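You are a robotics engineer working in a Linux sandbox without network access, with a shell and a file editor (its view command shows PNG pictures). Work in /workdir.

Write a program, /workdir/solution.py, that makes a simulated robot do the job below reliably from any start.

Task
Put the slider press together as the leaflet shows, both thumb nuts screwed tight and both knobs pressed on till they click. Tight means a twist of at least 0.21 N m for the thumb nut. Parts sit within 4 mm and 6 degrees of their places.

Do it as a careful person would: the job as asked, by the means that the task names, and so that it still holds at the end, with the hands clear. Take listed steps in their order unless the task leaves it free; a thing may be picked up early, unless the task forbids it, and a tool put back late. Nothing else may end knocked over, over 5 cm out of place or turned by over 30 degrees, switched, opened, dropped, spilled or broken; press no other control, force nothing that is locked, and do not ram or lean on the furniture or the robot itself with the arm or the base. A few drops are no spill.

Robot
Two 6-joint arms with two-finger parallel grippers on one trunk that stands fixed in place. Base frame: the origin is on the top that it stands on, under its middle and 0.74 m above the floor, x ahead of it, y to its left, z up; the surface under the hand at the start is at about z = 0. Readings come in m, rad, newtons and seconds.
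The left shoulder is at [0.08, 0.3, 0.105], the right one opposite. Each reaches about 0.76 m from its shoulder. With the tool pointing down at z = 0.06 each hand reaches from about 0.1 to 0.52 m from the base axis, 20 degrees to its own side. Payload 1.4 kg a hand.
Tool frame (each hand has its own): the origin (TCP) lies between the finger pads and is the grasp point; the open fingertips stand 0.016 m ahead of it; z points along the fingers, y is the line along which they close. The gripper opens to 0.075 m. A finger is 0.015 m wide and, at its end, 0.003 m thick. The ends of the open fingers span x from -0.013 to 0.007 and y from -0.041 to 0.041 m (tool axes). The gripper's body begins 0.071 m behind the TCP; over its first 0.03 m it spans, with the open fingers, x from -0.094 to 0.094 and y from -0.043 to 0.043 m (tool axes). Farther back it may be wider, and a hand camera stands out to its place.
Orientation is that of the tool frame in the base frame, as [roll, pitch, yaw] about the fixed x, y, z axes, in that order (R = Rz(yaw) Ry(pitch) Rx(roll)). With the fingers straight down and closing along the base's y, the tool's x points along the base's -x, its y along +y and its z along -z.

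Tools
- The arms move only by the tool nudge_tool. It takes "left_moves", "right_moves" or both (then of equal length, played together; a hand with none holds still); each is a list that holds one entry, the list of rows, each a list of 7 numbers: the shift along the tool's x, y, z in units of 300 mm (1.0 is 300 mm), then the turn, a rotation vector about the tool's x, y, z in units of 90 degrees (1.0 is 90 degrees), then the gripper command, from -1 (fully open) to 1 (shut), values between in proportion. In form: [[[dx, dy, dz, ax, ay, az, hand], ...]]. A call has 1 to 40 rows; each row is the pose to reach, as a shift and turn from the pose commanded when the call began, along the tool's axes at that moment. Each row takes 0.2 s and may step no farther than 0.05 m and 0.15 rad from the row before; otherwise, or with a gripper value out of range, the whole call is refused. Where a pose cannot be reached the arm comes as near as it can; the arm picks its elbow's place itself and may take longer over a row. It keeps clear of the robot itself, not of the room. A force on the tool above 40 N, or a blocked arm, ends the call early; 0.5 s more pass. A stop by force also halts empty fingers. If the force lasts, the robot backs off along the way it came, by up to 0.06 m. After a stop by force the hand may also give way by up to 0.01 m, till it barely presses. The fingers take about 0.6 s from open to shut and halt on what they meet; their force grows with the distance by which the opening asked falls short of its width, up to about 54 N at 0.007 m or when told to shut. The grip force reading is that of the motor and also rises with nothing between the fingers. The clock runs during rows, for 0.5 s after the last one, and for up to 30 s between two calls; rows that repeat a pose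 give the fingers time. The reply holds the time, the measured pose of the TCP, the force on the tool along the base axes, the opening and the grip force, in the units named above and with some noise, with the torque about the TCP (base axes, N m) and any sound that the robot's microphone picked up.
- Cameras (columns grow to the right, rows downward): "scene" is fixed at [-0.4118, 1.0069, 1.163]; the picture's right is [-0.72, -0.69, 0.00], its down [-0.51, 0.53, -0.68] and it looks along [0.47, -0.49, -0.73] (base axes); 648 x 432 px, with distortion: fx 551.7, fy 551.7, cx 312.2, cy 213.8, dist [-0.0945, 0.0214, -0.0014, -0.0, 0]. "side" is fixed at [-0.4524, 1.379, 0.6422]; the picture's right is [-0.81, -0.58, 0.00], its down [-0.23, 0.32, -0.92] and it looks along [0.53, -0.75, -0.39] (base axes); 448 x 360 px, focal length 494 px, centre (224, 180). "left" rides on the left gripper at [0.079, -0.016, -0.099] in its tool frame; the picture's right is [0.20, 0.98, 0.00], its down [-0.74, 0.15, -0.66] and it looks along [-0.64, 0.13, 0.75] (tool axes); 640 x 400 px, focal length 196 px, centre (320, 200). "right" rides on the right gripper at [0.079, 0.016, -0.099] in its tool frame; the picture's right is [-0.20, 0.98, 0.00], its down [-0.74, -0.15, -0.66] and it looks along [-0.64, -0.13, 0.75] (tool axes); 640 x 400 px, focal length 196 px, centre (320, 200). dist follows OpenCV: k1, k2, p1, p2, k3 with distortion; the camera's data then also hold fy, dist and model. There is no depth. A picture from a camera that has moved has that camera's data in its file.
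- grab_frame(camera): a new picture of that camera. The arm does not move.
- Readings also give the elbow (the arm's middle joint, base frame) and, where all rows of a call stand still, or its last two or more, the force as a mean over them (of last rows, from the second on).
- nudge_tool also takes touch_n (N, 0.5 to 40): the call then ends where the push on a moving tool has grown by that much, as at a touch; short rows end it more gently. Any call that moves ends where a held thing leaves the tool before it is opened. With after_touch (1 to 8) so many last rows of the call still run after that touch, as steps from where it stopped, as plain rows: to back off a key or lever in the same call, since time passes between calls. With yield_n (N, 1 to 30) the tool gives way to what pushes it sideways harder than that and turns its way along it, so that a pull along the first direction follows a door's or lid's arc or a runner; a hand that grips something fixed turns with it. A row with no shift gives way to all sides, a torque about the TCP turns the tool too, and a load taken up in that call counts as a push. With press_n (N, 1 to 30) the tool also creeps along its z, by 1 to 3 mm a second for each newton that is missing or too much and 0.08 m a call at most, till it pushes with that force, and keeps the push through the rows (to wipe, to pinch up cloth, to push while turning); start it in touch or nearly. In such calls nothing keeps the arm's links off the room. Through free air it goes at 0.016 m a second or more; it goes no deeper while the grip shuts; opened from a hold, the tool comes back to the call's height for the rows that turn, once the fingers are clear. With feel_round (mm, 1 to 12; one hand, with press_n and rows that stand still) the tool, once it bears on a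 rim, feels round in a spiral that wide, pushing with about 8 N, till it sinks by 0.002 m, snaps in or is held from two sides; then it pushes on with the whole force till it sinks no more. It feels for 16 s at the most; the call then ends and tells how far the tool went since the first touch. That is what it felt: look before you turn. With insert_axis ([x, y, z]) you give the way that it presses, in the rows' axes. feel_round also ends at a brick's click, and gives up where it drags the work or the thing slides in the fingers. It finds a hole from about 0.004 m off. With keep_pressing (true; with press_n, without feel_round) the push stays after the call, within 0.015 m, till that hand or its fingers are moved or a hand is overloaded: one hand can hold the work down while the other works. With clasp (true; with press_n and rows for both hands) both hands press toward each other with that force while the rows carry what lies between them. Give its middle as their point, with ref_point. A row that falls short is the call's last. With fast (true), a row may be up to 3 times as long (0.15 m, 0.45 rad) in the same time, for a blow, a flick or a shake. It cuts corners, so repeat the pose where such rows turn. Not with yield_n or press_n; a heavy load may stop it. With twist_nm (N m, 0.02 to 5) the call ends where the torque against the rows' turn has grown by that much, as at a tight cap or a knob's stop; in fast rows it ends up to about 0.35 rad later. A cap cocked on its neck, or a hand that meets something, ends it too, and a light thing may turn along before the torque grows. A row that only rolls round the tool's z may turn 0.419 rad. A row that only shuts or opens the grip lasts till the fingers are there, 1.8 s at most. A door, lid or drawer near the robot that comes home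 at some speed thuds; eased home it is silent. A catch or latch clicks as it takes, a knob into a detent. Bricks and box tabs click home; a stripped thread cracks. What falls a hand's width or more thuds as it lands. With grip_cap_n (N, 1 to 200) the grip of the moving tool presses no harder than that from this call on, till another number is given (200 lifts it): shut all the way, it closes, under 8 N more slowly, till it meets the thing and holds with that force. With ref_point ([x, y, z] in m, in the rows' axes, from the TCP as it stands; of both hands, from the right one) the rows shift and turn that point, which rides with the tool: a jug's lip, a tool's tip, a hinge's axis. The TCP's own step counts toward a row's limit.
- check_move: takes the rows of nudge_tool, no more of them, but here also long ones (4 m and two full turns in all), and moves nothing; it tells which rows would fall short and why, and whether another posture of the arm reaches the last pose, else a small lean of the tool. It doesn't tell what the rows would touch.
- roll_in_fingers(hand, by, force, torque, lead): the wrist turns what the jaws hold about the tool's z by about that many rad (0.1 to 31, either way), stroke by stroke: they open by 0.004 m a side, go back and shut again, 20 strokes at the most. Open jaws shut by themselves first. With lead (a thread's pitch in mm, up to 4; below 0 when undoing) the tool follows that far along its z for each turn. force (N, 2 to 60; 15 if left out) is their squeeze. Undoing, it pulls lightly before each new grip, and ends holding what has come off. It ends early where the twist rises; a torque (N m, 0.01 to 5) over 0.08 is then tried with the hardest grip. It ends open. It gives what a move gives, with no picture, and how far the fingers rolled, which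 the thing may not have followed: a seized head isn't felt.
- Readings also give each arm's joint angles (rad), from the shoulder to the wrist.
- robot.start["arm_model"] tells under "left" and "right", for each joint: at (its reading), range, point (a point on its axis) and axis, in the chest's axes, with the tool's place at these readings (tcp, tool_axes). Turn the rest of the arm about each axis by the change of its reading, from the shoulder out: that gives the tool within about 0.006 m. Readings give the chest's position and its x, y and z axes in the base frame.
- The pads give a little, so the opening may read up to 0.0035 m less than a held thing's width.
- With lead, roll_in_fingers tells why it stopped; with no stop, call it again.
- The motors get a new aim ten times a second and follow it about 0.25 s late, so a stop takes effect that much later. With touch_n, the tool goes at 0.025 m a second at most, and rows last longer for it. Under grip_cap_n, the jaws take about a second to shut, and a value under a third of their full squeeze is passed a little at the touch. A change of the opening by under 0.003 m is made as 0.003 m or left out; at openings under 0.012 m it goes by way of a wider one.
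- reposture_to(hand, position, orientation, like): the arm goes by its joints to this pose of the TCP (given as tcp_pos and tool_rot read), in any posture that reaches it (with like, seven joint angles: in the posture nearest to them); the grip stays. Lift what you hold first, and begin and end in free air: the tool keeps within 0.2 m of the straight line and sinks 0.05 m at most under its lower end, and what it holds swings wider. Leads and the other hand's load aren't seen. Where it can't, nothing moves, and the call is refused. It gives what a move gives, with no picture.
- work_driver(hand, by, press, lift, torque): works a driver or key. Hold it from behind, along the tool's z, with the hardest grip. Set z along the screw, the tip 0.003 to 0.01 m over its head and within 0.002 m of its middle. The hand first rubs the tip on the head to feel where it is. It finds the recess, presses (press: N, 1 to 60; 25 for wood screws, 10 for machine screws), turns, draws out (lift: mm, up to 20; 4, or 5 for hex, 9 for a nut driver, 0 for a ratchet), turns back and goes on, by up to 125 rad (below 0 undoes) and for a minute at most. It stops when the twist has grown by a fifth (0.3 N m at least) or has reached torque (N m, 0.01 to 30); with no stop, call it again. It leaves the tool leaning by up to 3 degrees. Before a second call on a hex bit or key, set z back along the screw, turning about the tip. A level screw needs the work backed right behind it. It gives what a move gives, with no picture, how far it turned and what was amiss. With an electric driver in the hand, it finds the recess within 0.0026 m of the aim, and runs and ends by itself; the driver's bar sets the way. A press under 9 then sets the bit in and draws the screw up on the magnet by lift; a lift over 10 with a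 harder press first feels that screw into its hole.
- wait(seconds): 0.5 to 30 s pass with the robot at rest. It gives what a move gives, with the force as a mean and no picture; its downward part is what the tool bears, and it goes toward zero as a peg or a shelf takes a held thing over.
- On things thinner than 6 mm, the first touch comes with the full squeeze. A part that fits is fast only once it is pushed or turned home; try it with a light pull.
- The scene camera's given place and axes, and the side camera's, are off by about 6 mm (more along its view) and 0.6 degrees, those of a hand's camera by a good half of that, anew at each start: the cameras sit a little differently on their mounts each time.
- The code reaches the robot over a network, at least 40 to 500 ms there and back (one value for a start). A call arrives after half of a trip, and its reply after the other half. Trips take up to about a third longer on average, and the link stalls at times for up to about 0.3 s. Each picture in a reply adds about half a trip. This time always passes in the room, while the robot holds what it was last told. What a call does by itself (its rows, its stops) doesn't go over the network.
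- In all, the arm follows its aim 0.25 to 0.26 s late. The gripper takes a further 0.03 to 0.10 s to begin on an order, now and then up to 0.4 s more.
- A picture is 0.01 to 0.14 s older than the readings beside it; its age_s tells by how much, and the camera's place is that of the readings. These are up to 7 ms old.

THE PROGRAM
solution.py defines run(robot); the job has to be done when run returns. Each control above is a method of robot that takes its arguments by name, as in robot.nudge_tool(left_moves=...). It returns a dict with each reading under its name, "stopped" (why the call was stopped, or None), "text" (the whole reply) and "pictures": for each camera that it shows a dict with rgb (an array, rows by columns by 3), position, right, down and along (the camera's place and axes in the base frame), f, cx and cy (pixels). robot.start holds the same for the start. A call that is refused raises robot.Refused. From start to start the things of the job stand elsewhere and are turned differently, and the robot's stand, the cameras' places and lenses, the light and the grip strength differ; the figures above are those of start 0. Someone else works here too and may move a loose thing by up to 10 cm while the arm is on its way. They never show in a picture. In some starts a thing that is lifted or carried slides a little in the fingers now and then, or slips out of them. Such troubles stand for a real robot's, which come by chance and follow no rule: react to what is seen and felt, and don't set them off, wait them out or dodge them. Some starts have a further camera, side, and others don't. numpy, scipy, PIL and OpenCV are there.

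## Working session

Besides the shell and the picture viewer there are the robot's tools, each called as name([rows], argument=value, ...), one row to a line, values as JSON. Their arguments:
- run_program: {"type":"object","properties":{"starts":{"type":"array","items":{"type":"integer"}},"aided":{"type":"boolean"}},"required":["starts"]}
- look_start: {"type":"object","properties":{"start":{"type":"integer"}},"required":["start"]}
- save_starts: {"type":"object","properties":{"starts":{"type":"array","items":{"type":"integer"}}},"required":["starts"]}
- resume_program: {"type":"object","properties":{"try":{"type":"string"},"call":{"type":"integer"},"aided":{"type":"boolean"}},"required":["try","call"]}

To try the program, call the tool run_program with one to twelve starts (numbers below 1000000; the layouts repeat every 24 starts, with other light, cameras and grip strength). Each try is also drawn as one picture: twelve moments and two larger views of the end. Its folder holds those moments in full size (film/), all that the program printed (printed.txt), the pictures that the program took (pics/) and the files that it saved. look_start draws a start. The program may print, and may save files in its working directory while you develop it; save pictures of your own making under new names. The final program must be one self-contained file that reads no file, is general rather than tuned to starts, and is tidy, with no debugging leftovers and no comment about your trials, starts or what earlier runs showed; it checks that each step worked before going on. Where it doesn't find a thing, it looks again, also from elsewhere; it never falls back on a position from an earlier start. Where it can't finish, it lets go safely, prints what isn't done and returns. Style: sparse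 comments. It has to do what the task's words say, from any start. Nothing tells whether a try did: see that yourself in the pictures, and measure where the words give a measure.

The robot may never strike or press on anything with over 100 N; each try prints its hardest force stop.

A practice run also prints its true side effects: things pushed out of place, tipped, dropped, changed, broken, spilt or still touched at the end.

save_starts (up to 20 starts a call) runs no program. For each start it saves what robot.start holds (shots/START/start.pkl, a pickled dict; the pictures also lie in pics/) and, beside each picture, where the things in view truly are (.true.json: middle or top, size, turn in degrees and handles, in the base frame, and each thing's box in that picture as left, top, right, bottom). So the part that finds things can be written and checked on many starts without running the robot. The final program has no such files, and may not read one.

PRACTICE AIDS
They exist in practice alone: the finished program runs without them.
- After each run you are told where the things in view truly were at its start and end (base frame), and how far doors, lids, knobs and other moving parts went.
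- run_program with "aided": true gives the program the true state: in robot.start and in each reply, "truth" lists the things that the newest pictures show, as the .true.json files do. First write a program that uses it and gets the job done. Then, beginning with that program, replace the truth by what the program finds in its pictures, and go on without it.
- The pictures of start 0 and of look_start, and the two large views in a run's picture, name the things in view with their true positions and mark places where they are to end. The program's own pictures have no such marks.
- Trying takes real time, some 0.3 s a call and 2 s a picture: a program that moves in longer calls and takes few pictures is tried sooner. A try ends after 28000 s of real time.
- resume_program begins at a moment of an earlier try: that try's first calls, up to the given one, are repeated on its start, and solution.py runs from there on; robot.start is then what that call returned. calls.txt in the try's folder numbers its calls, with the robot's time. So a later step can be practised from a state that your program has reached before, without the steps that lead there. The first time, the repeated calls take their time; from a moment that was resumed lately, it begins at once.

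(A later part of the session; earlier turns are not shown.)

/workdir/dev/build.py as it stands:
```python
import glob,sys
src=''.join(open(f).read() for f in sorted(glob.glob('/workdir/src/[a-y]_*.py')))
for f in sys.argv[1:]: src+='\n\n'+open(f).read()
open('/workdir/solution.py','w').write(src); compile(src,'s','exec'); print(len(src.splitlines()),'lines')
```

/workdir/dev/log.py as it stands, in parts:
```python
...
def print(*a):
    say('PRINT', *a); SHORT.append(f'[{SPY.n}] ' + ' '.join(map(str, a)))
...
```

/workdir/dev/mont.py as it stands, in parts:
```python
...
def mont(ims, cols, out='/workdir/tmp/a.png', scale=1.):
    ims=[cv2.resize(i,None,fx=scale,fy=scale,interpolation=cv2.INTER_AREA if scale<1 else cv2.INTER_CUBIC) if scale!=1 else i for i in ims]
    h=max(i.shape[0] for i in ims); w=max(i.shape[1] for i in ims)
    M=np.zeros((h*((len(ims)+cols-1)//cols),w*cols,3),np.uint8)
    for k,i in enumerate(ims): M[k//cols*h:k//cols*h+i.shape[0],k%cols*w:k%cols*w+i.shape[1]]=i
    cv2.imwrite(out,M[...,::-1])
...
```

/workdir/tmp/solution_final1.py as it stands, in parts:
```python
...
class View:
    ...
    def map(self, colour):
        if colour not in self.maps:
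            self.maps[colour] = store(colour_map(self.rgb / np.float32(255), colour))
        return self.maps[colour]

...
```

run_program(starts=[168,170,171,172,177,178,183,184,186,189,190,191], aided=false)

```text
start 168: the program ran to its end; ended at 1766 s after 863 calls; force stops 0; side effects: none; picture: runs/035_start168/film.png
truly, at the start (base frame, m): press bridge middle [0.512, 0.677, 0.014], turned 73.0 degrees; forming disc middle [0.241, 0.324, 0.006], turned -114.0 degrees; forming ring middle [0.384, 0.46, 0.029], turned -108.0 degrees; plunger middle [0.178, 0.038, 0.058], turned 89.0 degrees; guide bush middle [0.142, 0.517, 0.011], turned 95.0 degrees; forming disc middle [0.216, 0.155, 0.006], turned -54.0 degrees; forming ring middle [0.285, 0.783, 0.021], turned -30.0 degrees; plunger middle [0.321, 0.01, 0.061], turned 113.0 degrees; guide bush middle [0.289, 0.446, 0.019], turned 27.0 degrees; thumb nut middle [0.286, -0.232, 0.016], turned 91.0 degrees; press knob middle [0.472, 0.321, 0.017], turned 44.0 degrees; thumb nut middle [0.413, -0.235, 0.016], turned 124.0 degrees; press knob middle [0.122, -0.2, 0.017], turned 108.0 degrees; press base middle [0.358, 0.25, 0.065], turned -90.0 degrees; blue board middle [0.313, -0.108, 0.004], turned -86.0 degrees; leaflet middle [0.658, 0.232, 0.133], turned -86.0 degrees
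truly, at the end (base frame, m): press bridge middle [0.357, 0.251, 0.109], turned -90.0 degrees; forming disc middle [0.358, 0.208, 0.031], turned -108.0 degrees; forming ring middle [0.357, 0.208, 0.04], turned -118.0 degrees; plunger middle [0.357, 0.292, 0.09], turned 173.0 degrees; guide bush middle [0.357, 0.208, 0.115], turned 16.0 degrees; forming disc middle [0.358, 0.292, 0.031], turned -31.0 degrees; forming ring middle [0.358, 0.292, 0.04], turned 86.0 degrees; plunger middle [0.357, 0.208, 0.09], turned 144.0 degrees; guide bush middle [0.357, 0.292, 0.115], turned -2.0 degrees; thumb nut middle [0.358, 0.143, 0.122], turned 115.0 degrees; press knob middle [0.357, 0.208, 0.146], turned -14.0 degrees; thumb nut middle [0.358, 0.357, 0.122], turned 144.0 degrees; press knob middle [0.357, 0.292, 0.146], turned 109.0 degrees; blue board middle [0.388, 0.565, 0.004], turned -90.0 degrees; ground round panel middle [0.258, -0.92, 0.034], turned -90.0 degrees; panel holder middle [0.258, -0.92, 0.008], turned -90.0 degrees
left thumb nut: the thumb nut sits badly in the fingers
The press is together.

start 170: the program ran to its end; ended at 1949 s after 892 calls; force stops 0; side effects: none; picture: runs/035_start170/film.png
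truly, at the start (base frame, m): press bridge middle [0.493, 0.615, 0.014], turned -90.0 degrees; forming disc middle [0.228, 0.226, 0.006], turned -65.0 degrees; forming ring middle [0.174, 0.373, 0.021], turned 81.0 degrees; plunger middle [0.474, 0.085, 0.061], turned -105.0 degrees; guide bush middle [0.368, 0.468, 0.012], turned -164.0 degrees; forming disc middle [0.22, 0.722, 0.006], turned 158.0 degrees; forming ring middle [0.567, 0.619, 0.021], turned 81.0 degrees; plunger middle [0.554, 0.001, 0.057], turned 70.0 degrees; guide bush middle [0.342, 0.609, 0.019], turned 39.0 degrees; thumb nut middle [0.099, 0.064, 0.008], turned -174.0 degrees; press knob middle [0.335, -0.084, 0.025], turned 75.0 degrees; thumb nut middle [0.41, -0.081, 0.016], turned -145.0 degrees; press knob middle [0.401, 0.147, 0.02], turned -175.0 degrees; blue board middle [0.388, 0.615, 0.004], turned -90.0 degrees; blue board middle [0.388, -0.015, 0.004], turned -90.0 degrees; press base middle [0.358, 0.3, 0.065], turned -90.0 degrees
truly, at the end (base frame, m): press bridge middle [0.357, 0.299, 0.109], turned -90.0 degrees; forming disc middle [0.358, 0.257, 0.031], turned -44.0 degrees; forming ring middle [0.358, 0.258, 0.04], turned 54.0 degrees; plunger middle [0.357, 0.257, 0.09], turned -88.0 degrees; guide bush middle [0.358, 0.341, 0.115], turned -5.0 degrees; forming disc middle [0.357, 0.342, 0.031], turned -36.0 degrees; forming ring middle [0.358, 0.341, 0.04], turned 62.0 degrees; plunger middle [0.357, 0.341, 0.09], turned 107.0 degrees; guide bush middle [0.358, 0.257, 0.114], turned -10.0 degrees; thumb nut middle [0.358, 0.193, 0.122], turned -139.0 degrees; press knob middle [0.357, 0.257, 0.146], turned 124.0 degrees; thumb nut middle [0.358, 0.407,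 0.122], turned -98.0 degrees; press knob middle [0.357, 0.341, 0.146], turned 34.0 degrees; ground round panel middle [0.258, -0.87, 0.034], turned -90.0 degrees; panel holder middle [0.258, -0.87, 0.008], turned -90.0 degrees; blue board middle [0.388, 0.615, 0.004], turned -90.0 degrees
right disc: a disc is not where it was
left ring: a ring is not where it was
The press is together.

start 171: the program ran to its end; ended at 1991 s after 850 calls; force stops 0; side effects: none; picture: runs/035_start171/film.png
truly, at the start (base frame, m): press bridge middle [0.328, 0.487, 0.006], turned 9.0 degrees; forming disc middle [0.506, 0.01, 0.006], turned 50.0 degrees; forming ring middle [0.219, 0.064, 0.021], turned -104.0 degrees; plunger middle [0.453, -0.355, 0.061], turned -4.0 degrees; guide bush middle [0.45, 0.206, 0.019], turned 170.0 degrees; forming disc middle [0.63, 0.307, 0.006], turned 169.0 degrees; forming ring middle [0.266, 0.259, 0.029], turned -68.0 degrees; plunger middle [0.595, -0.39, 0.053], turned 19.0 degrees; guide bush middle [0.469, 0.421, 0.012], turned -171.0 degrees; thumb nut middle [0.182, -0.168, 0.008], turned -52.0 degrees; press knob middle [0.199, -0.382, 0.017], turned 162.0 degrees; thumb nut middle [0.161, -0.029, 0.008], turned -16.0 degrees; press knob middle [0.106, -0.115, 0.017], turned 57.0 degrees; blue board middle [0.388, 0.265, 0.004], turned -90.0 degrees; blue board middle [0.397, -0.369, 0.004], turned -90.0 degrees; press base middle [0.358, -0.05, 0.065], turned -90.0 degrees
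truly, at the end (base frame, m): press bridge middle [0.358, -0.051, 0.109], turned -90.0 degrees; forming disc middle [0.358, -0.008, 0.031], turned 74.0 degrees; forming ring middle [0.358, -0.092, 0.04], turned -130.0 degrees; plunger middle [0.358, -0.008, 0.09], turned 47.0 degrees; guide bush middle [0.358, -0.009, 0.114], turned 142.0 degrees; forming disc middle [0.358, -0.092, 0.031], turned 159.0 degrees; forming ring middle [0.358, -0.008, 0.04], turned -105.0 degrees; plunger middle [0.358, -0.093, 0.09], turned 58.0 degrees; guide bush middle [0.358, -0.092, 0.114], turned 62.0 degrees; thumb nut middle [0.358, -0.157, 0.122], turned -68.0 degrees; press knob middle [0.358, -0.093, 0.146], turned 139.0 degrees; thumb nut middle [0.358, 0.057, 0.122], turned -2.0 degrees; press knob middle [0.358, -0.008, 0.146], turned 45.0 degrees; blue board middle [0.397, -0.369, 0.004], turned -90.0 degrees
right disc: the left arm does not reach there
The press is together.

start 172: the program ran to its end; ended at 2170 s after 1144 calls; force stops 0; side effects: none; picture: runs/035_start172/film.png
truly, at the start (base frame, m): press bridge middle [0.223, 0.545, 0.013], turned -3.0 degrees; forming disc middle [0.478, 0.293, 0.006], turned 122.0 degrees; forming ring middle [0.596, 0.586, 0.021], turned -87.0 degrees; plunger middle [0.473, 0.191, 0.053], turned 14.0 degrees; guide bush middle [0.48, 0.479, 0.019], turned -107.0 degrees; forming disc middle [0.146, 0.369, 0.006], turned 129.0 degrees; forming ring middle [0.446, 0.547, 0.029], turned 17.0 degrees; plunger middle [0.334, -0.196, 0.061], turned -178.0 degrees; guide bush middle [0.411, 0.781, 0.011], turned -67.0 degrees; thumb nut middle [0.229, -0.168, 0.016], turned -137.0 degrees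; press knob middle [0.423, -0.087, 0.025], turned -137.0 degrees; thumb nut middle [0.606, -0.143, 0.008], turned 79.0 degrees; press knob middle [0.419, 0.067, 0.017], turned 153.0 degrees; blue board middle [0.388, 0.565, 0.004], turned -90.0 degrees; blue board middle [0.306, -0.083, 0.004], turned -115.0 degrees; press base middle [0.358, 0.25, 0.065], turned -90.0 degrees
truly, at the end (base frame, m): press bridge middle [0.357, 0.25, 0.109], turned -90.0 degrees; forming disc middle [0.358, 0.208, 0.031], turned 146.0 degrees; forming ring middle [0.358, 0.292, 0.04], turned -119.0 degrees; plunger middle [0.357, 0.208, 0.09], turned 12.0 degrees; guide bush middle [0.357, 0.208, 0.114], turned -145.0 degrees; forming disc middle [0.358, 0.292, 0.031], turned 19.0 degrees; forming ring middle [0.358, 0.208, 0.04], turned 113.0 degrees; plunger middle [0.358, 0.292, 0.09], turned -118.0 degrees; guide bush middle [0.358, 0.291, 0.114], turned -112.0 degrees; thumb nut middle [0.358, 0.143, 0.122], turned -115.0 degrees; press knob middle [0.358, 0.292, 0.146], turned -86.0 degrees; thumb nut middle [0.358, 0.357, 0.122], turned -179.0 degrees; press knob middle [0.357, 0.208, 0.146], turned 162.0 degrees; blue board middle [0.388, 0.565, 0.004], turned -90.0 degrees; ground round panel middle [0.258, -0.92, 0.034], turned -90.0 degrees; panel holder middle [0.258, -0.92, 0.008], turned -90.0 degrees
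left disc: the press is not where it was
left disc: the disc hangs up
left thumb nut: a thumb nut is not where it was
The press is together.

start 177: the program ran to its end; ended at 1663 s after 828 calls; force stops 0; side effects: none; picture: runs/035_start177/film.png
truly, at the start (base frame, m): press bridge middle [0.156, 0.572, 0.012], turned 177.0 degrees; forming disc middle [0.222, 0.432, 0.006], turned -103.0 degrees; forming ring middle [0.423, 0.788, 0.025], turned 133.0 degrees; plunger middle [0.428, 0.067, 0.061], turned -82.0 degrees; guide bush middle [0.531, 0.53, 0.011], turned 30.0 degrees; forming disc middle [0.528, 0.705, 0.013], turned -83.0 degrees; forming ring middle [0.292, 0.778, 0.029], turned 65.0 degrees; plunger middle [0.263, 0.079, 0.061], turned -19.0 degrees; guide bush middle [0.366, 0.605, 0.019], turned -109.0 degrees; thumb nut middle [0.246, 0.248, 0.008], turned -114.0 degrees; press knob middle [0.338, 0.086, 0.025], turned -13.0 degrees; thumb nut middle [0.239, 0.15, 0.008], turned 82.0 degrees; press knob middle [0.198, 0.055, 0.025], turned 10.0 degrees; blue board middle [0.366, 0.638, 0.004], turned -101.0 degrees; blue board middle [0.329, -0.032, 0.004], turned -88.0 degrees; press base middle [0.358, 0.301, 0.065], turned -90.0 degrees
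truly, at the end (base frame, m): press bridge middle [0.358, 0.301, 0.109], turned -90.0 degrees; forming disc middle [0.358, 0.26, 0.031], turned -120.0 degrees; forming ring middle [0.358, 0.343, 0.04], turned -45.0 degrees; plunger middle [0.357, 0.343, 0.09], turned -45.0 degrees; guide bush middle [0.357, 0.344, 0.114], turned -8.0 degrees; forming disc middle [0.358, 0.343, 0.031], turned -106.0 degrees; forming ring middle [0.358, 0.259, 0.04], turned -59.0 degrees; plunger middle [0.357, 0.259, 0.09], turned 11.0 degrees; guide bush middle [0.358, 0.259, 0.114], turned -160.0 degrees; thumb nut middle [0.358, 0.408, 0.122], turned -106.0 degrees; press knob middle [0.357, 0.343, 0.146], turned 30.0 degrees; thumb nut middle [0.358, 0.194, 0.122], turned 78.0 degrees; press knob middle [0.357, 0.259, 0.146], turned 51.0 degrees; blue board middle [0.366, 0.638, 0.004], turned -101.0 degrees; ground round panel middle [0.258, -0.87, 0.034], turned -90.0 degrees; panel holder middle [0.258, -0.87, 0.008], turned -90.0 degrees
The press is together.

start 178: the program ran to its end; ended at 1622 s after 801 calls; force stops 0; side effects: none; picture: runs/035_start178/film.png
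truly, at the start (base frame, m): press bridge middle [0.565, 0.627, 0.01], turned 62.0 degrees; forming disc middle [0.181, 0.363, 0.006], turned -145.0 degrees; forming ring middle [0.213, 0.562, 0.027], turned -3.0 degrees; plunger middle [0.475, 0.319, 0.053], turned 160.0 degrees; guide bush middle [0.344, 0.76, 0.011], turned -134.0 degrees; forming disc middle [0.437, 0.658, 0.014], turned 70.0 degrees; forming ring middle [0.116, 0.662, 0.021], turned 55.0 degrees; plunger middle [0.358, -0.174, 0.061], turned -94.0 degrees; guide bush middle [0.465, 0.387, 0.011], turned 54.0 degrees; thumb nut middle [0.456, 0.125, 0.008], turned 91.0 degrees; thumb nut middle [0.617, -0.136, 0.008], turned 145.0 degrees; press knob middle [0.187, -0.173, 0.025], turned 0.0 degrees; blue board middle [0.367, 0.605, 0.004], turned -93.0 degrees; blue board middle [0.289, -0.085, 0.004], turned -71.0 degrees; press base middle [0.358, 0.25, 0.065], turned -90.0 degrees
truly, at the end (base frame, m): press bridge middle [0.358, 0.25, 0.109], turned -90.0 degrees; forming disc middle [0.358, 0.208, 0.031], turned 180.0 degrees; forming ring middle [0.358, 0.292, 0.04], turned -35.0 degrees; plunger middle [0.357, 0.208, 0.09], turned 144.0 degrees; guide bush middle [0.358, 0.291, 0.114], turned 166.0 degrees; forming disc middle [0.358, 0.292, 0.031], turned 78.0 degrees; forming ring middle [0.358, 0.208, 0.04], turned -5.0 degrees; plunger middle [0.358, 0.291, 0.09], turned -33.0 degrees; guide bush middle [0.357, 0.208, 0.114], turned 19.0 degrees; thumb nut middle [0.357, 0.143, 0.122], turned 29.0 degrees; press knob middle [0.358, 0.291, 0.146], turned -149.0 degrees; thumb nut middle [0.358, 0.357, 0.122], turned -112.0 degrees; press knob middle [0.357, 0.208, 0.146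], turned 59.0 degrees; blue board middle [0.367, 0.605, 0.004], turned -93.0 degrees; ground round panel middle [0.258, -0.92, 0.034], turned -90.0 degrees; panel holder middle [0.258, -0.92, 0.008], turned -90.0 degrees
right bush: a bush is not where it was
The press is together.

start 183: the program ran to its end; ended at 1657 s after 771 calls; force stops 0; side effects: none; picture: runs/035_start183/film.png
truly, at the start (base frame, m): press bridge middle [0.419, 0.622, 0.012], turned -47.0 degrees; forming disc middle [0.493, 0.193, 0.006], turned 143.0 degrees; forming ring middle [0.184, 0.353, 0.021], turned 99.0 degrees; plunger middle [0.31, -0.074, 0.061], turned 75.0 degrees; guide bush middle [0.172, 0.535, 0.011], turned 132.0 degrees; forming disc middle [0.175, 0.177, 0.006], turned 114.0 degrees; forming ring middle [0.565, 0.447, 0.026], turned 19.0 degrees; plunger middle [0.222, -0.319, 0.061], turned -46.0 degrees; guide bush middle [0.328, 0.372, 0.019], turned -102.0 degrees; thumb nut middle [0.517, 0.055, 0.008], turned -17.0 degrees; press knob middle [0.221, 0.055, 0.017], turned 1.0 degrees; thumb nut middle [0.281, -0.195, 0.016], turned -86.0 degrees; press knob middle [0.352, -0.251, 0.025], turned -38.0 degrees; blue board middle [0.315, -0.204, 0.004], turned -75.0 degrees; press base middle [0.358, 0.15, 0.065], turned -90.0 degrees; blue board middle [0.403, 0.457, 0.004], turned -90.0 degrees
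truly, at the end (base frame, m): press bridge middle [0.359, 0.15, 0.109], turned -90.0 degrees; forming disc middle [0.358, 0.192, 0.031], turned 41.0 degrees; forming ring middle [0.358, 0.108, 0.04], turned 76.0 degrees; plunger middle [0.358, 0.108, 0.09], turned 95.0 degrees; guide bush middle [0.358, 0.108, 0.114], turned 37.0 degrees; forming ring middle [0.359, 0.192, 0.04], turned 19.0 degrees; plunger middle [0.359, 0.193, 0.09], turned 52.0 degrees; guide bush middle [0.359, 0.192, 0.114], turned -139.0 degrees; thumb nut middle [0.358, 0.043, 0.122], turned -36.0 degrees; press knob middle [0.358, 0.108, 0.146], turned 20.0 degrees; thumb nut middle [0.358, 0.257, 0.122], turned -43.0 degrees; press knob middle [0.359, 0.193, 0.146], turned 2.0 degrees; blue board middle [0.403, 0.457, 0.004], turned -90.0 degrees; ground round panel middle [0.258, -1.02, 0.034], turned -90.0 degrees
The press is together.

start 184: the program ran to its end; ended at 2354 s after 920 calls; force stops 0; side effects: none; picture: runs/035_start184/film.png
truly, at the start (base frame, m): press bridge middle [0.501, 0.406, 0.014], turned -173.0 degrees; forming disc middle [0.612, 0.279, 0.006], turned -152.0 degrees; forming ring middle [0.167, -0.038, 0.021], turned -7.0 degrees; plunger middle [0.445, -0.352, 0.061], turned 6.0 degrees; guide bush middle [0.486, 0.128, 0.011], turned -13.0 degrees; forming disc middle [0.246, -0.002, 0.006], turned 0.0 degrees; forming ring middle [0.146, 0.114, 0.021], turned -79.0 degrees; plunger middle [0.264, -0.456, 0.061], turned 5.0 degrees; guide bush middle [0.255, 0.484, 0.011], turned -102.0 degrees; thumb nut middle [0.243, -0.164, 0.008], turned 129.0 degrees; press knob middle [0.613, -0.341, 0.017], turned 67.0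 degrees; thumb nut middle [0.146, -0.275, 0.008], turned -36.0 degrees; press knob middle [0.362, -0.206, 0.016], turned -66.0 degrees; blue board middle [0.393, 0.304, 0.004], turned -90.0 degrees; blue board middle [0.388, -0.365, 0.004], turned -90.0 degrees; press base middle [0.358, -0.05, 0.065], turned -90.0 degrees
truly, at the end (base frame, m): press bridge middle [0.358, -0.05, 0.109], turned 90.0 degrees; forming disc middle [0.358, -0.092, 0.031], turned 142.0 degrees; forming ring middle [0.358, -0.008, 0.04], turned -11.0 degrees; plunger middle [0.358, -0.092, 0.09], turned 46.0 degrees; guide bush middle [0.358, -0.007, 0.114], turned 6.0 degrees; forming disc middle [0.358, -0.008, 0.031], turned -71.0 degrees; forming ring middle [0.358, -0.092, 0.04], turned -54.0 degrees; plunger middle [0.358, -0.008, 0.09], turned 85.0 degrees; guide bush middle [0.358, -0.092, 0.115], turned -177.0 degrees; thumb nut middle [0.358, 0.057, 0.122], turned 139.0 degrees; press knob middle [0.358, -0.008, 0.146], turned 118.0 degrees; thumb nut middle [0.358, -0.157, 0.122], turned 108.0 degrees; press knob middle [0.358, -0.092, 0.146], turned -159.0 degrees; blue board middle [0.388, -0.365, 0.004], turned -90.0 degrees
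The press is together.

start 186: the program ran to its end; ended at 1699 s after 830 calls; force stops 0; side effects: none; picture: runs/035_start186/film.png
truly, at the start (base frame, m): press bridge middle [0.454, 0.638, 0.013], turned 125.0 degrees; forming disc middle [0.264, 0.465, 0.014], turned -166.0 degrees; forming ring middle [0.15, 0.754, 0.021], turned -142.0 degrees; plunger middle [0.224, -0.073, 0.061], turned 85.0 degrees; guide bush middle [0.187, 0.611, 0.019], turned 26.0 degrees; forming disc middle [0.292, 0.663, 0.014], turned -16.0 degrees; forming ring middle [0.163, 0.482, 0.029], turned -92.0 degrees; plunger middle [0.179, 0.053, 0.061], turned 165.0 degrees; guide bush middle [0.011, 0.553, 0.011], turned -165.0 degrees; thumb nut middle [0.418, 0.16, 0.008], turned 23.0 degrees; press knob middle [0.426, 0.233, 0.017], turned 90.0 degrees; thumb nut middle [0.318, -0.205, 0.012], turned -156.0 degrees; press knob middle [0.16, -0.088, 0.025], turned 84.0 degrees; leaflet middle [0.568, 0.249, 0.133], turned -90.0 degrees; press base middle [0.258, 0.25, 0.065], turned -90.0 degrees; blue board middle [0.284, -0.055, 0.004], turned -100.0 degrees
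truly, at the end (base frame, m): press bridge middle [0.258, 0.249, 0.109], turned 90.0 degrees; forming disc middle [0.258, 0.208, 0.031], turned 170.0 degrees; forming ring middle [0.258, 0.292, 0.04], turned -122.0 degrees; plunger middle [0.257, 0.292, 0.09], turned 155.0 degrees; guide bush middle [0.258, 0.208, 0.114], turned -66.0 degrees; forming disc middle [0.258, 0.292, 0.031], turned -21.0 degrees; forming ring middle [0.258, 0.208, 0.04], turned -127.0 degrees; plunger middle [0.257, 0.208, 0.09], turned -155.0 degrees; guide bush middle [0.257, 0.292, 0.114], turned 91.0 degrees; thumb nut middle [0.258, 0.143, 0.122], turned -20.0 degrees; press knob middle [0.257, 0.208, 0.146], turned 75.0 degrees; thumb nut middle [0.258, 0.357, 0.122], turned -178.0 degrees; press knob middle [0.257, 0.292, 0.146], turned 153.0 degrees; blue board middle [0.298, 0.582, 0.004], turned -89.0 degrees; ground round panel middle [0.158, -0.92, 0.034], turned -90.0 degrees; ground chuck panel middle [0.243, -0.92, 0.034], turned -90.0 degrees
right bush: a bush is not where it was
The press is together.

start 189: the program ran to its end; ended at 1855 s after 832 calls; force stops 0; side effects: none; picture: runs/035_start189/film.png
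truly, at the start (base frame, m): press bridge middle [0.483, 0.599, 0.014], turned 97.0 degrees; forming disc middle [0.196, 0.09, 0.006], turned -147.0 degrees; forming ring middle [0.181, 0.441, 0.021], turned 161.0 degrees; plunger middle [0.465, -0.254, 0.061], turned -107.0 degrees; guide bush middle [0.141, 0.18, 0.011], turned -55.0 degrees; forming disc middle [0.326, 0.655, 0.011], turned -8.0 degrees; forming ring middle [0.139, 0.622, 0.021], turned 132.0 degrees; plunger middle [0.302, -0.115, 0.061], turned 28.0 degrees; guide bush middle [0.416, 0.695, 0.011], turned 8.0 degrees; thumb nut middle [0.46, -0.033, 0.016], turned -51.0 degrees; press knob middle [0.475, 0.078, 0.017], turned 137.0 degrees; thumb nut middle [0.237, -0.213, 0.012], turned -49.0 degrees; press knob middle [0.191, -0.096, 0.017], turned 110.0 degrees; blue board middle [0.385, -0.16, 0.004], turned -92.0 degrees; press base middle [0.358, 0.15, 0.065], turned -90.0 degrees; blue board middle [0.361, 0.5, 0.004], turned -91.0 degrees
truly, at the end (base frame, m): press bridge middle [0.358, 0.15, 0.109], turned -90.0 degrees; forming disc middle [0.357, 0.108, 0.031], turned -74.0 degrees; forming ring middle [0.357, 0.108, 0.04], turned 134.0 degrees; plunger middle [0.358, 0.193, 0.09], turned -55.0 degrees; guide bush middle [0.358, 0.109, 0.114], turned -64.0 degrees; forming disc middle [0.358, 0.192, 0.031], turned -98.0 degrees; forming ring middle [0.358, 0.192, 0.04], turned 42.0 degrees; plunger middle [0.357, 0.109, 0.09], turned 60.0 degrees; guide bush middle [0.358, 0.193, 0.114], turned 30.0 degrees; thumb nut middle [0.358, 0.043, 0.122], turned -87.0 degrees; press knob middle [0.358, 0.193, 0.146], turned 178.0 degrees; thumb nut middle [0.358, 0.257, 0.122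], turned 91.0 degrees; press knob middle [0.357, 0.109, 0.146], turned 152.0 degrees; blue board middle [0.361, 0.5, 0.004], turned -91.0 degrees; ground round panel middle [0.258, -1.02, 0.034], turned -90.0 degrees
The press is together.

start 190: the program ran to its end; ended at 1930 s after 825 calls; force stops 0; side effects: none; picture: runs/035_start190/film.png
truly, at the start (base frame, m): press bridge middle [0.381, 0.789, 0.006], turned -162.0 degrees; forming disc middle [0.5, 0.686, 0.014], turned 89.0 degrees; forming ring middle [0.171, 0.571, 0.021], turned -62.0 degrees; plunger middle [0.437, -0.177, 0.058], turned -29.0 degrees; guide bush middle [0.518, 0.624, 0.019], turned -111.0 degrees; forming disc middle [0.386, 0.433, 0.014], turned 2.0 degrees; forming ring middle [0.506, 0.453, 0.029], turned -3.0 degrees; plunger middle [0.126, 0.084, 0.053], turned 68.0 degrees; guide bush middle [0.362, 0.621, 0.019], turned 170.0 degrees; thumb nut middle [0.152, 0.204, 0.008], turned 30.0 degrees; press knob middle [0.223, 0.25, 0.017], turned 155.0 degrees; thumb nut middle [0.291, -0.219, 0.016], turned 72.0 degrees; press knob middle [0.23, 0.136, 0.017], turned -119.0 degrees; blue board middle [0.388, 0.565, 0.004], turned -90.0 degrees; blue board middle [0.295, -0.107, 0.004], turned -110.0 degrees; press base middle [0.358, 0.25, 0.065], turned -90.0 degrees
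truly, at the end (base frame, m): press bridge middle [0.358, 0.249, 0.109], turned 90.0 degrees; forming disc middle [0.358, 0.292, 0.031], turned 39.0 degrees; forming ring middle [0.358, 0.208, 0.04], turned -117.0 degrees; plunger middle [0.357, 0.291, 0.09], turned 110.0 degrees; guide bush middle [0.358, 0.291, 0.114], turned -145.0 degrees; forming disc middle [0.358, 0.208, 0.031], turned 67.0 degrees; forming ring middle [0.358, 0.292, 0.04], turned -155.0 degrees; plunger middle [0.357, 0.208, 0.09], turned 118.0 degrees; guide bush middle [0.357, 0.208, 0.114], turned 102.0 degrees; thumb nut middle [0.358, 0.143, 0.122], turned -11.0 degrees; press knob middle [0.357, 0.291, 0.146], turned 136.0 degrees; thumb nut middle [0.358, 0.357, 0.122], turned 131.0 degrees; press knob middle [0.357, 0.208, 0.146], turned -98.0 degrees; blue board middle [0.388, 0.565, 0.004], turned -90.0 degrees; ground round panel middle [0.258, -0.92, 0.034], turned -90.0 degrees; panel holder middle [0.258, -0.92, 0.008], turned -90.0 degrees
The press is together.

start 191: the program ran to its end; ended at 1631 s after 781 calls; force stops 0; side effects: none; picture: runs/035_start191/film.png
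truly, at the start (base frame, m): press bridge middle [0.497, 0.671, 0.014], turned -109.0 degrees; forming disc middle [0.218, 0.37, 0.006], turned 105.0 degrees; forming ring middle [0.116, 0.482, 0.021], turned 101.0 degrees; plunger middle [0.244, -0.123, 0.061], turned 15.0 degrees; guide bush middle [0.293, 0.518, 0.019], turned -91.0 degrees; forming disc middle [0.219, 0.233, 0.006], turned -78.0 degrees; forming ring middle [0.35, 0.587, 0.029], turned -19.0 degrees; plunger middle [0.237, 0.017, 0.061], turned -162.0 degrees; guide bush middle [0.288, 0.732, 0.011], turned 2.0 degrees; thumb nut middle [0.349, -0.017, 0.016], turned -1.0 degrees; press knob middle [0.329, -0.124, 0.025], turned 137.0 degrees; thumb nut middle [0.207, -0.069, 0.016], turned 103.0 degrees; press knob middle [0.551, -0.076, 0.017], turned 110.0 degrees; press base middle [0.358, 0.25, 0.065], turned -90.0 degrees; leaflet middle [0.616, 0.197, 0.133], turned -88.0 degrees; blue board middle [0.322, -0.068, 0.004], turned -75.0 degrees
truly, at the end (base frame, m): press bridge middle [0.357, 0.251, 0.109], turned 90.0 degrees; forming disc middle [0.358, 0.208, 0.031], turned 105.0 degrees; forming ring middle [0.357, 0.208, 0.04], turned 51.0 degrees; plunger middle [0.357, 0.292, 0.09], turned 84.0 degrees; guide bush middle [0.357, 0.208, 0.114], turned -156.0 degrees; forming disc middle [0.358, 0.292, 0.031], turned -76.0 degrees; forming ring middle [0.357, 0.292, 0.04], turned -149.0 degrees; plunger middle [0.357, 0.208, 0.09], turned -123.0 degrees; guide bush middle [0.357, 0.292, 0.114], turned -59.0 degrees; thumb nut middle [0.358, 0.143, 0.122], turned 3.0 degrees; press knob middle [0.357, 0.208, 0.146], turned 180.0 degrees; thumb nut middle [0.358, 0.357,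 0.122], turned 165.0 degrees; press knob middle [0.357, 0.292, 0.146], turned 143.0 degrees; blue board middle [0.388, 0.565, 0.004], turned -90.0 degrees; ground round panel middle [0.258, -0.92, 0.034], turned -90.0 degrees; panel holder middle [0.258, -0.92, 0.008], turned -90.0 degrees
right ring: a ring is not where it was
right ring: a ring slipped out of the fingers
The press is together.
```

```bash
cd /workdir && ls runs/035_start172 && ls runs/035_start172/pics | wc -l && sed -n '1,3p;100,104p' runs/035_start172/calls.txt | cut -c1-420; grep -n -i -E 'torque grew|snap' runs/035_start172/calls.txt | cut -c1-300 | head; cat runs/035_start172/printed.txt
```

```text
calls.txt
film
film.png
pics
printed.txt
solution.py
590
1 1.4 s nudge_tool
2 2.4 s nudge_tool
3 3.2 s nudge_tool
100 174.1 s nudge_tool
101 175.9 s nudge_tool
102 179.1 s nudge_tool
103 182.3 s nudge_tool
104 183.5 s nudge_tool
left disc: the press is not where it was
left disc: the disc hangs up
left thumb nut: a thumb nut is not where it was
The press is together.
```

View /workdir/runs/035_start172/film.png

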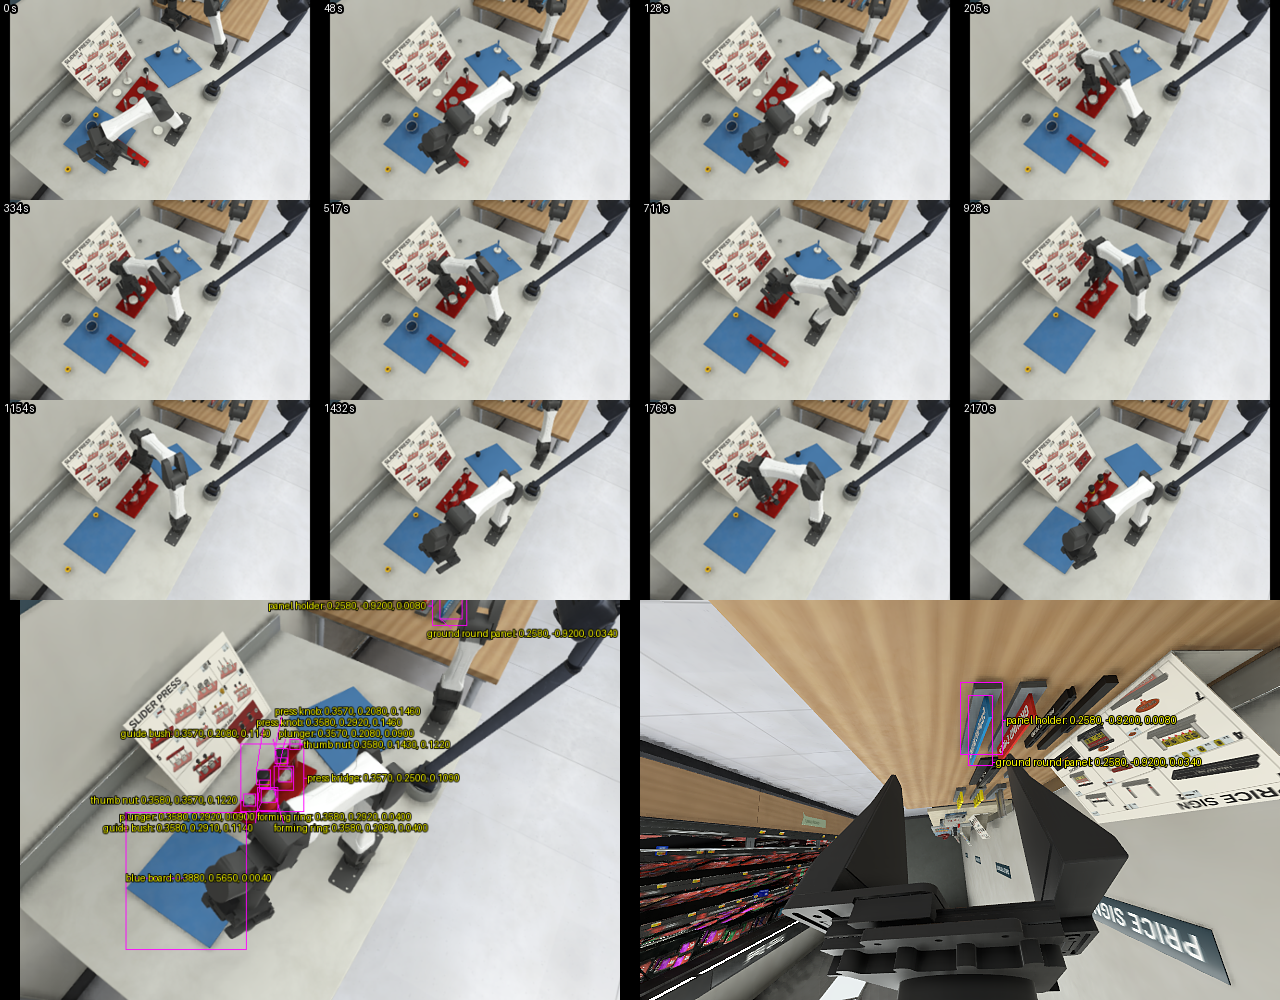

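```bash
cd /workdir && ls runs/035_start172/pics | grep png | sed -n '28,130p' | tr '\n' ' '; echo; awk '$4=="grab_frame" && $1>88 && $1<420 {printf "%s:%s ", $1, $2}' runs/035_start172/calls.txt; cat dev/mont.py
```

```text
063_right.png 066_right.png 068_right.png 070_right.png 073_right.png 075_right.png 078_right.png 082_right.png 084_right.png 087_right.png 092_left.png 094_left.png 1022_left.png 1024_left.png 1026_left.png 102_left.png 1034_left.png 1036_left.png 1040_left.png 1042_left.png 1044_left.png 1048_left.png 104_left.png 1050_left.png 1052_left.png 1059_left.png 1069_left.png 106_left.png 1071_left.png 1073_left.png 1082_left.png 1084_left.png 1088_left.png 1090_left.png 1092_left.png 1096_left.png 1098_left.png 1100_left.png 1108_left.png 110_left.png 1118_left.png 1120_left.png 1122_left.png 1129_left.png 112_left.png 1131_left.png 1136_left.png 1141_left.png 1143_left.png 1147_left.png 1149_left.png 1151_left.png 1157_left.png 1166_left.png 1168_left.png 1170_left.png 1178_left.png 117_left.png 1180_left.png 1184_left.png 1186_left.png 1188_left.png 1192_left.png 1194_left.png 1196_left.png 119_left.png 1201_left.png 1209_left.png 128_left.png 131_left.png 134_left.png 140_left.png 146_left.png 150_left.png 153_left.png 157_left.png 160_left.png 162_left.png 165_left.png 167_left.png 169_left.png 171_left.png 173_left.png 175_left.png 177_left.png 180_left.png 182_left.png 184_left.png 186_left.png 188_left.png 190_left.png 194_right.png 196_right.png 198_right.png 200_right.png 202_right.png 204_right.png 206_right.png 209_right.png 211_right.png 213_right.png 215_right.png 217_right.png 
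91:159.2 93:162.8 97:166.4 99:170.8 106:185.0 109:191.8 111:194.1 116:208.7 121:219.5 125:227.2 127:230.8 131:234.6 134:240.0 136:241.8 138:243.7 140:245.8 142:247.4 144:249.7 146:251.8 148:253.5 150:256.1 152:259.6 154:261.7 156:263.7 158:265.4 160:268.4 162:270.3 165:276.0 167:277.6 169:279.9 171:281.1 173:283.5 175:287.0 177:288.4 179:290.7 181:293.9 183:295.7 185:297.4 187:299.6 189:303.1 191:305.3 194:320.6 196:322.6 204:340.6 206:343.2 208:345.3 212:357.2 217:367.8 219:371.4 222:377.1 226:385.7 229:390.1 231:393.6 234:399.4 237:404.4 240:408.8 242:412.4 245:418.1 249:427.1 254:437.7 256:441.3 259:446.3 261:449.9 265:458.1 268:462.4 270:466.0 273:471.8 276:476.8 279:481.3 281:484.9 284:490.7 289:503.1 294:514.0 296:517.5 299:524.6 305:534.0 307:535.8 315:553.5 317:558.1 319:560.7 322:569.1 326:577.5 328:581.2 331:587.0 335:590.6 338:594.9 340:599.5 343:606.2 345:608.0 354:628.9 356:634.2 358:636.1 363:651.1 367:658.7 369:662.3 371:666.5 375:670.0 377:673.4 379:675.2 387:693.7 389:701.1 391:703.1 396:717.5 401:728.3 403:731.9 405:735.5 409:739.1 411:745.3 413:746.7 import sys, cv2, numpy as np
def mont(ims, cols, out='/workdir/tmp/a.png', scale=1.):
    ims=[cv2.resize(i,None,fx=scale,fy=scale,interpolation=cv2.INTER_AREA if scale<1 else cv2.INTER_CUBIC) if scale!=1 else i for i in ims]
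    h=max(i.shape[0] for i in ims); w=max(i.shape[1] for i in ims)
    M=np.zeros((h*((len(ims)+cols-1)//cols),w*cols,3),np.uint8)
    for k,i in enumerate(ims): M[k//cols*h:k//cols*h+i.shape[0],k%cols*w:k%cols*w+i.shape[1]]=i
    cv2.imwrite(out,M[...,::-1])
if __name__=='__main__':
    ims=[]
    for f in sys.argv[3:]:
        i=np.ascontiguousarray(cv2.imread(f)[...,::-1]); cv2.putText(i,f.split('/')[-1][:-4],(4,16),0,.55,(255,0,255),2); ims.append(i)
    mont(ims,int(sys.argv[1]),scale=float(sys.argv[2]))
```

```bash
cd /workdir && cat > dev/pics.py <<'E'
import sys,glob,cv2,numpy as np
from mont import mont
def pics(run):
    calls=[int(l.split()[0]) for l in open(f'/workdir/runs/{run}/calls.txt') if 'grab_frame' in l]
    fs=sorted((f for f in glob.glob(f'/workdir/runs/{run}/pics/*.png') if not f.split('/')[-1].startswith('000')),key=lambda f:int(f.split('/')[-1].split('_')[0]))
    assert len(fs)==len(calls),(len(fs),len(calls))
    return dict(zip(calls,fs))
if __name__=='__main__':
    P=pics(sys.argv[1]); x0,y0,x1,y1=map(int,sys.argv[2].split(',')); ims=[]
    for n in sys.argv[5:]:
        i=np.ascontiguousarray(cv2.imread(P[int(n)])[y0:y1,x0:x1,::-1]); i=cv2.resize(i,None,fx=float(sys.argv[4]),fy=float(sys.argv[4]),interpolation=cv2.INTER_CUBIC); cv2.putText(i,n,(4,16),0,.55,(255,0,255),2); ims.append(i)
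    mont(ims,int(sys.argv[3]))
E
cd dev && python3 pics.py 035_start172 150,40,490,300 4 1 109 111 116 121 125 127 131 134 136 194 196 204 206 208 212 217
```

```text
(no output)
```

View /workdir/tmp/a.png

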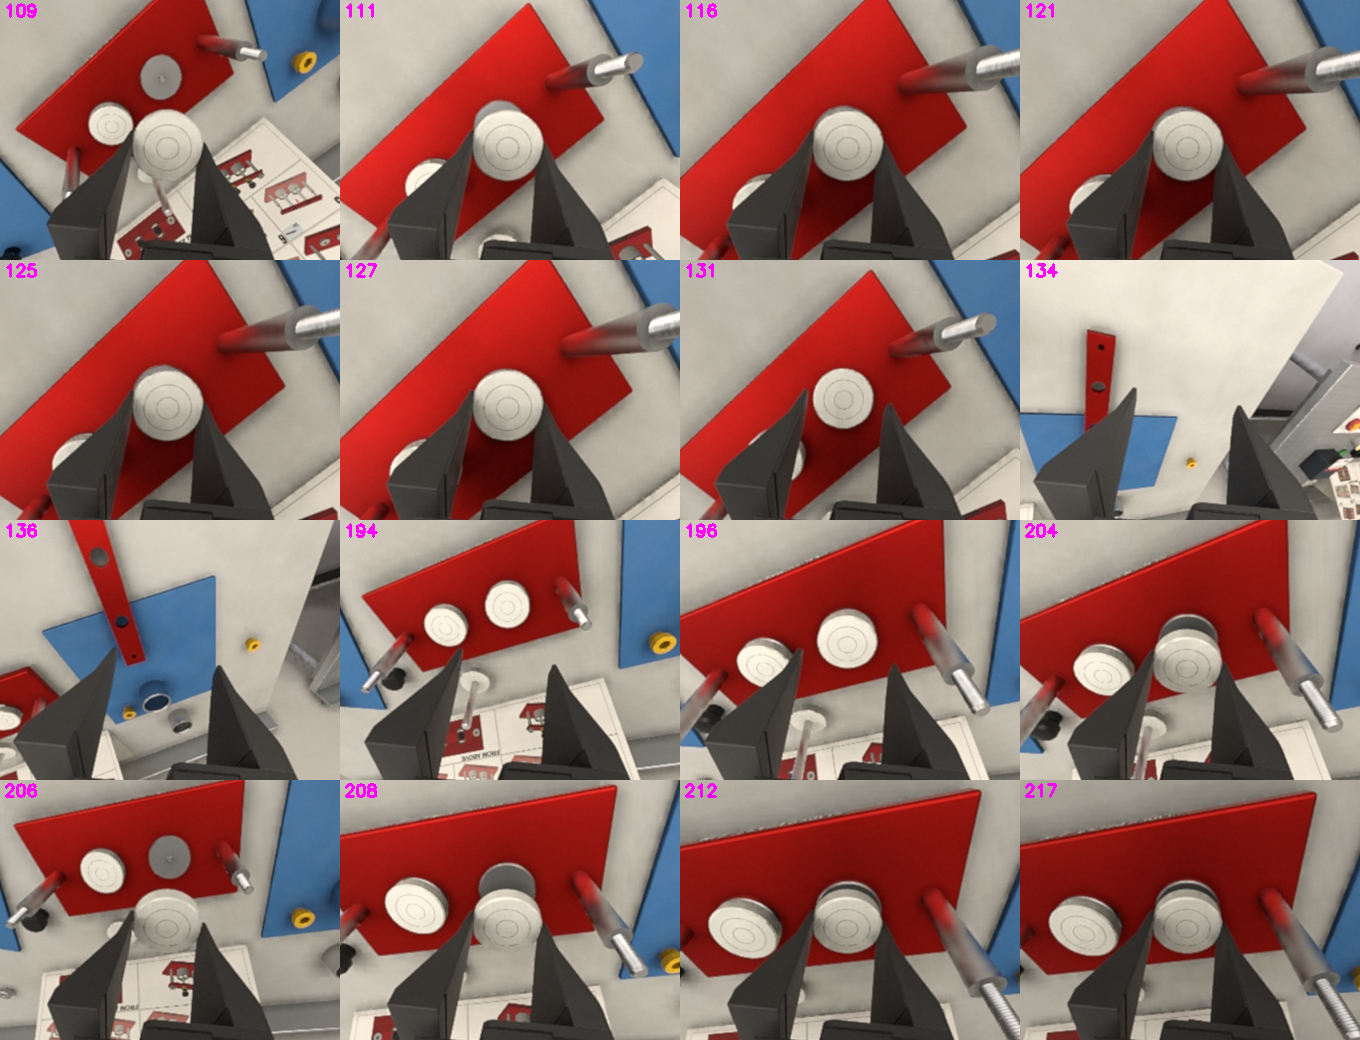

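```bash
cd /workdir/dev && python3 pics.py 035_start172 230,100,410,250 5 1.5 219 222 226 229 231 234 240 242 249 254 256 259 265 270 276 281 289 294 296 299 && cat ../runs/035_start172/pics/140_left.json | head -c 600
```

```text
{"position": [0.3194, 0.3, 0.1678], "right": [0.6154, 0.782, 0.0984], "down": [0.7177, -0.6076, 0.3401], "along": [0.3257, -0.1387, -0.9352], "f": 196.4, "cx": 320.0, "cy": 200.0, "age_s": 0.026}
```

View /workdir/tmp/a.png

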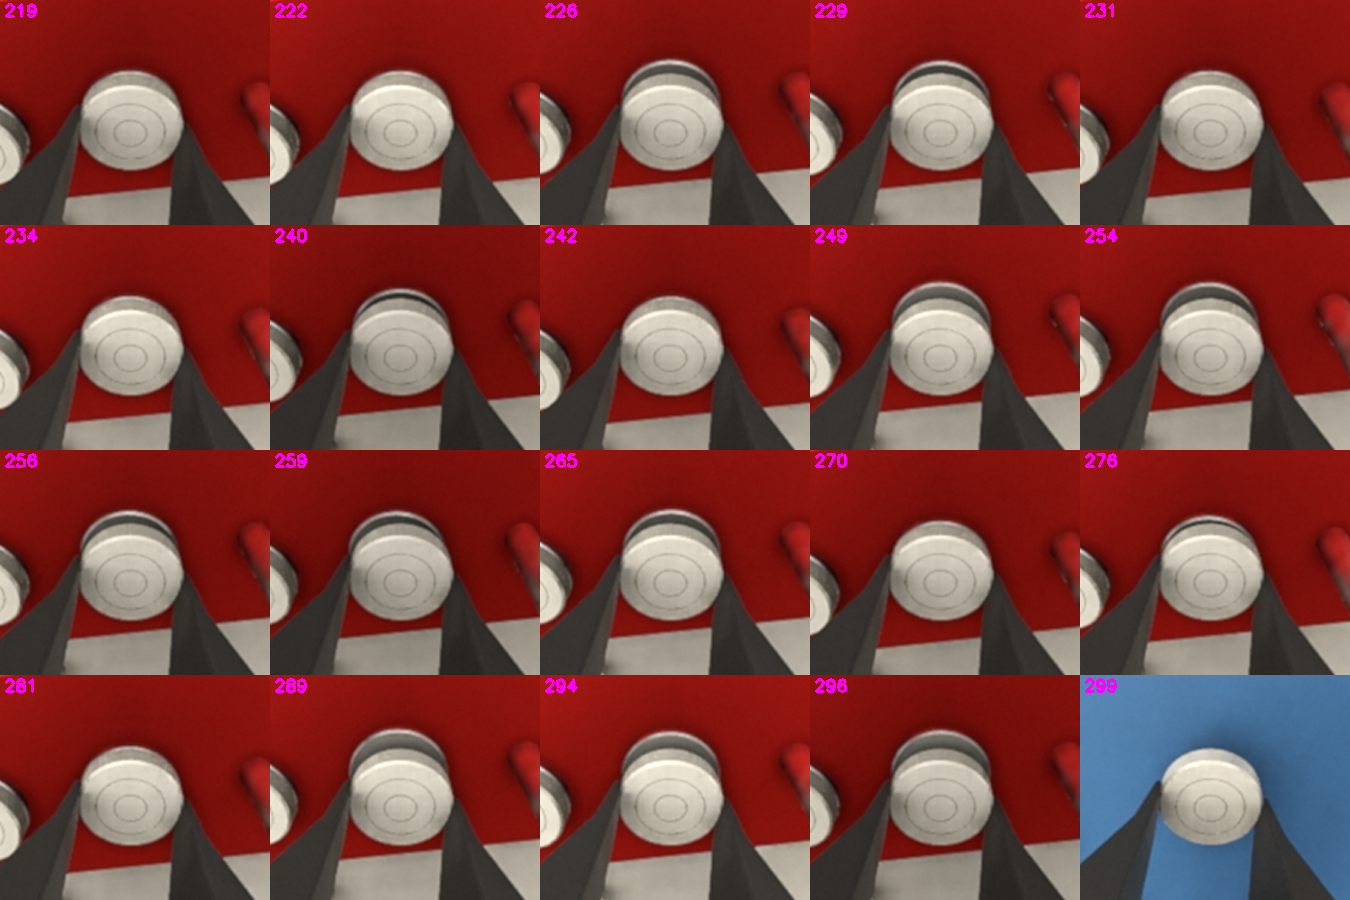

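```bash
cd /workdir
python3 dev/build.py dev/log.py; cd dev; python3 - <<'E'
from pics import *
P=pics('035_start183'); print(list(P)[28:60])
E
```

```text
2336 lines
[64, 66, 69, 71, 73, 75, 77, 84, 86, 88, 92, 94, 98, 100, 102, 110, 112, 114, 118, 120, 124, 126, 128, 134, 136, 138, 143, 147, 149, 151, 155, 157]
```

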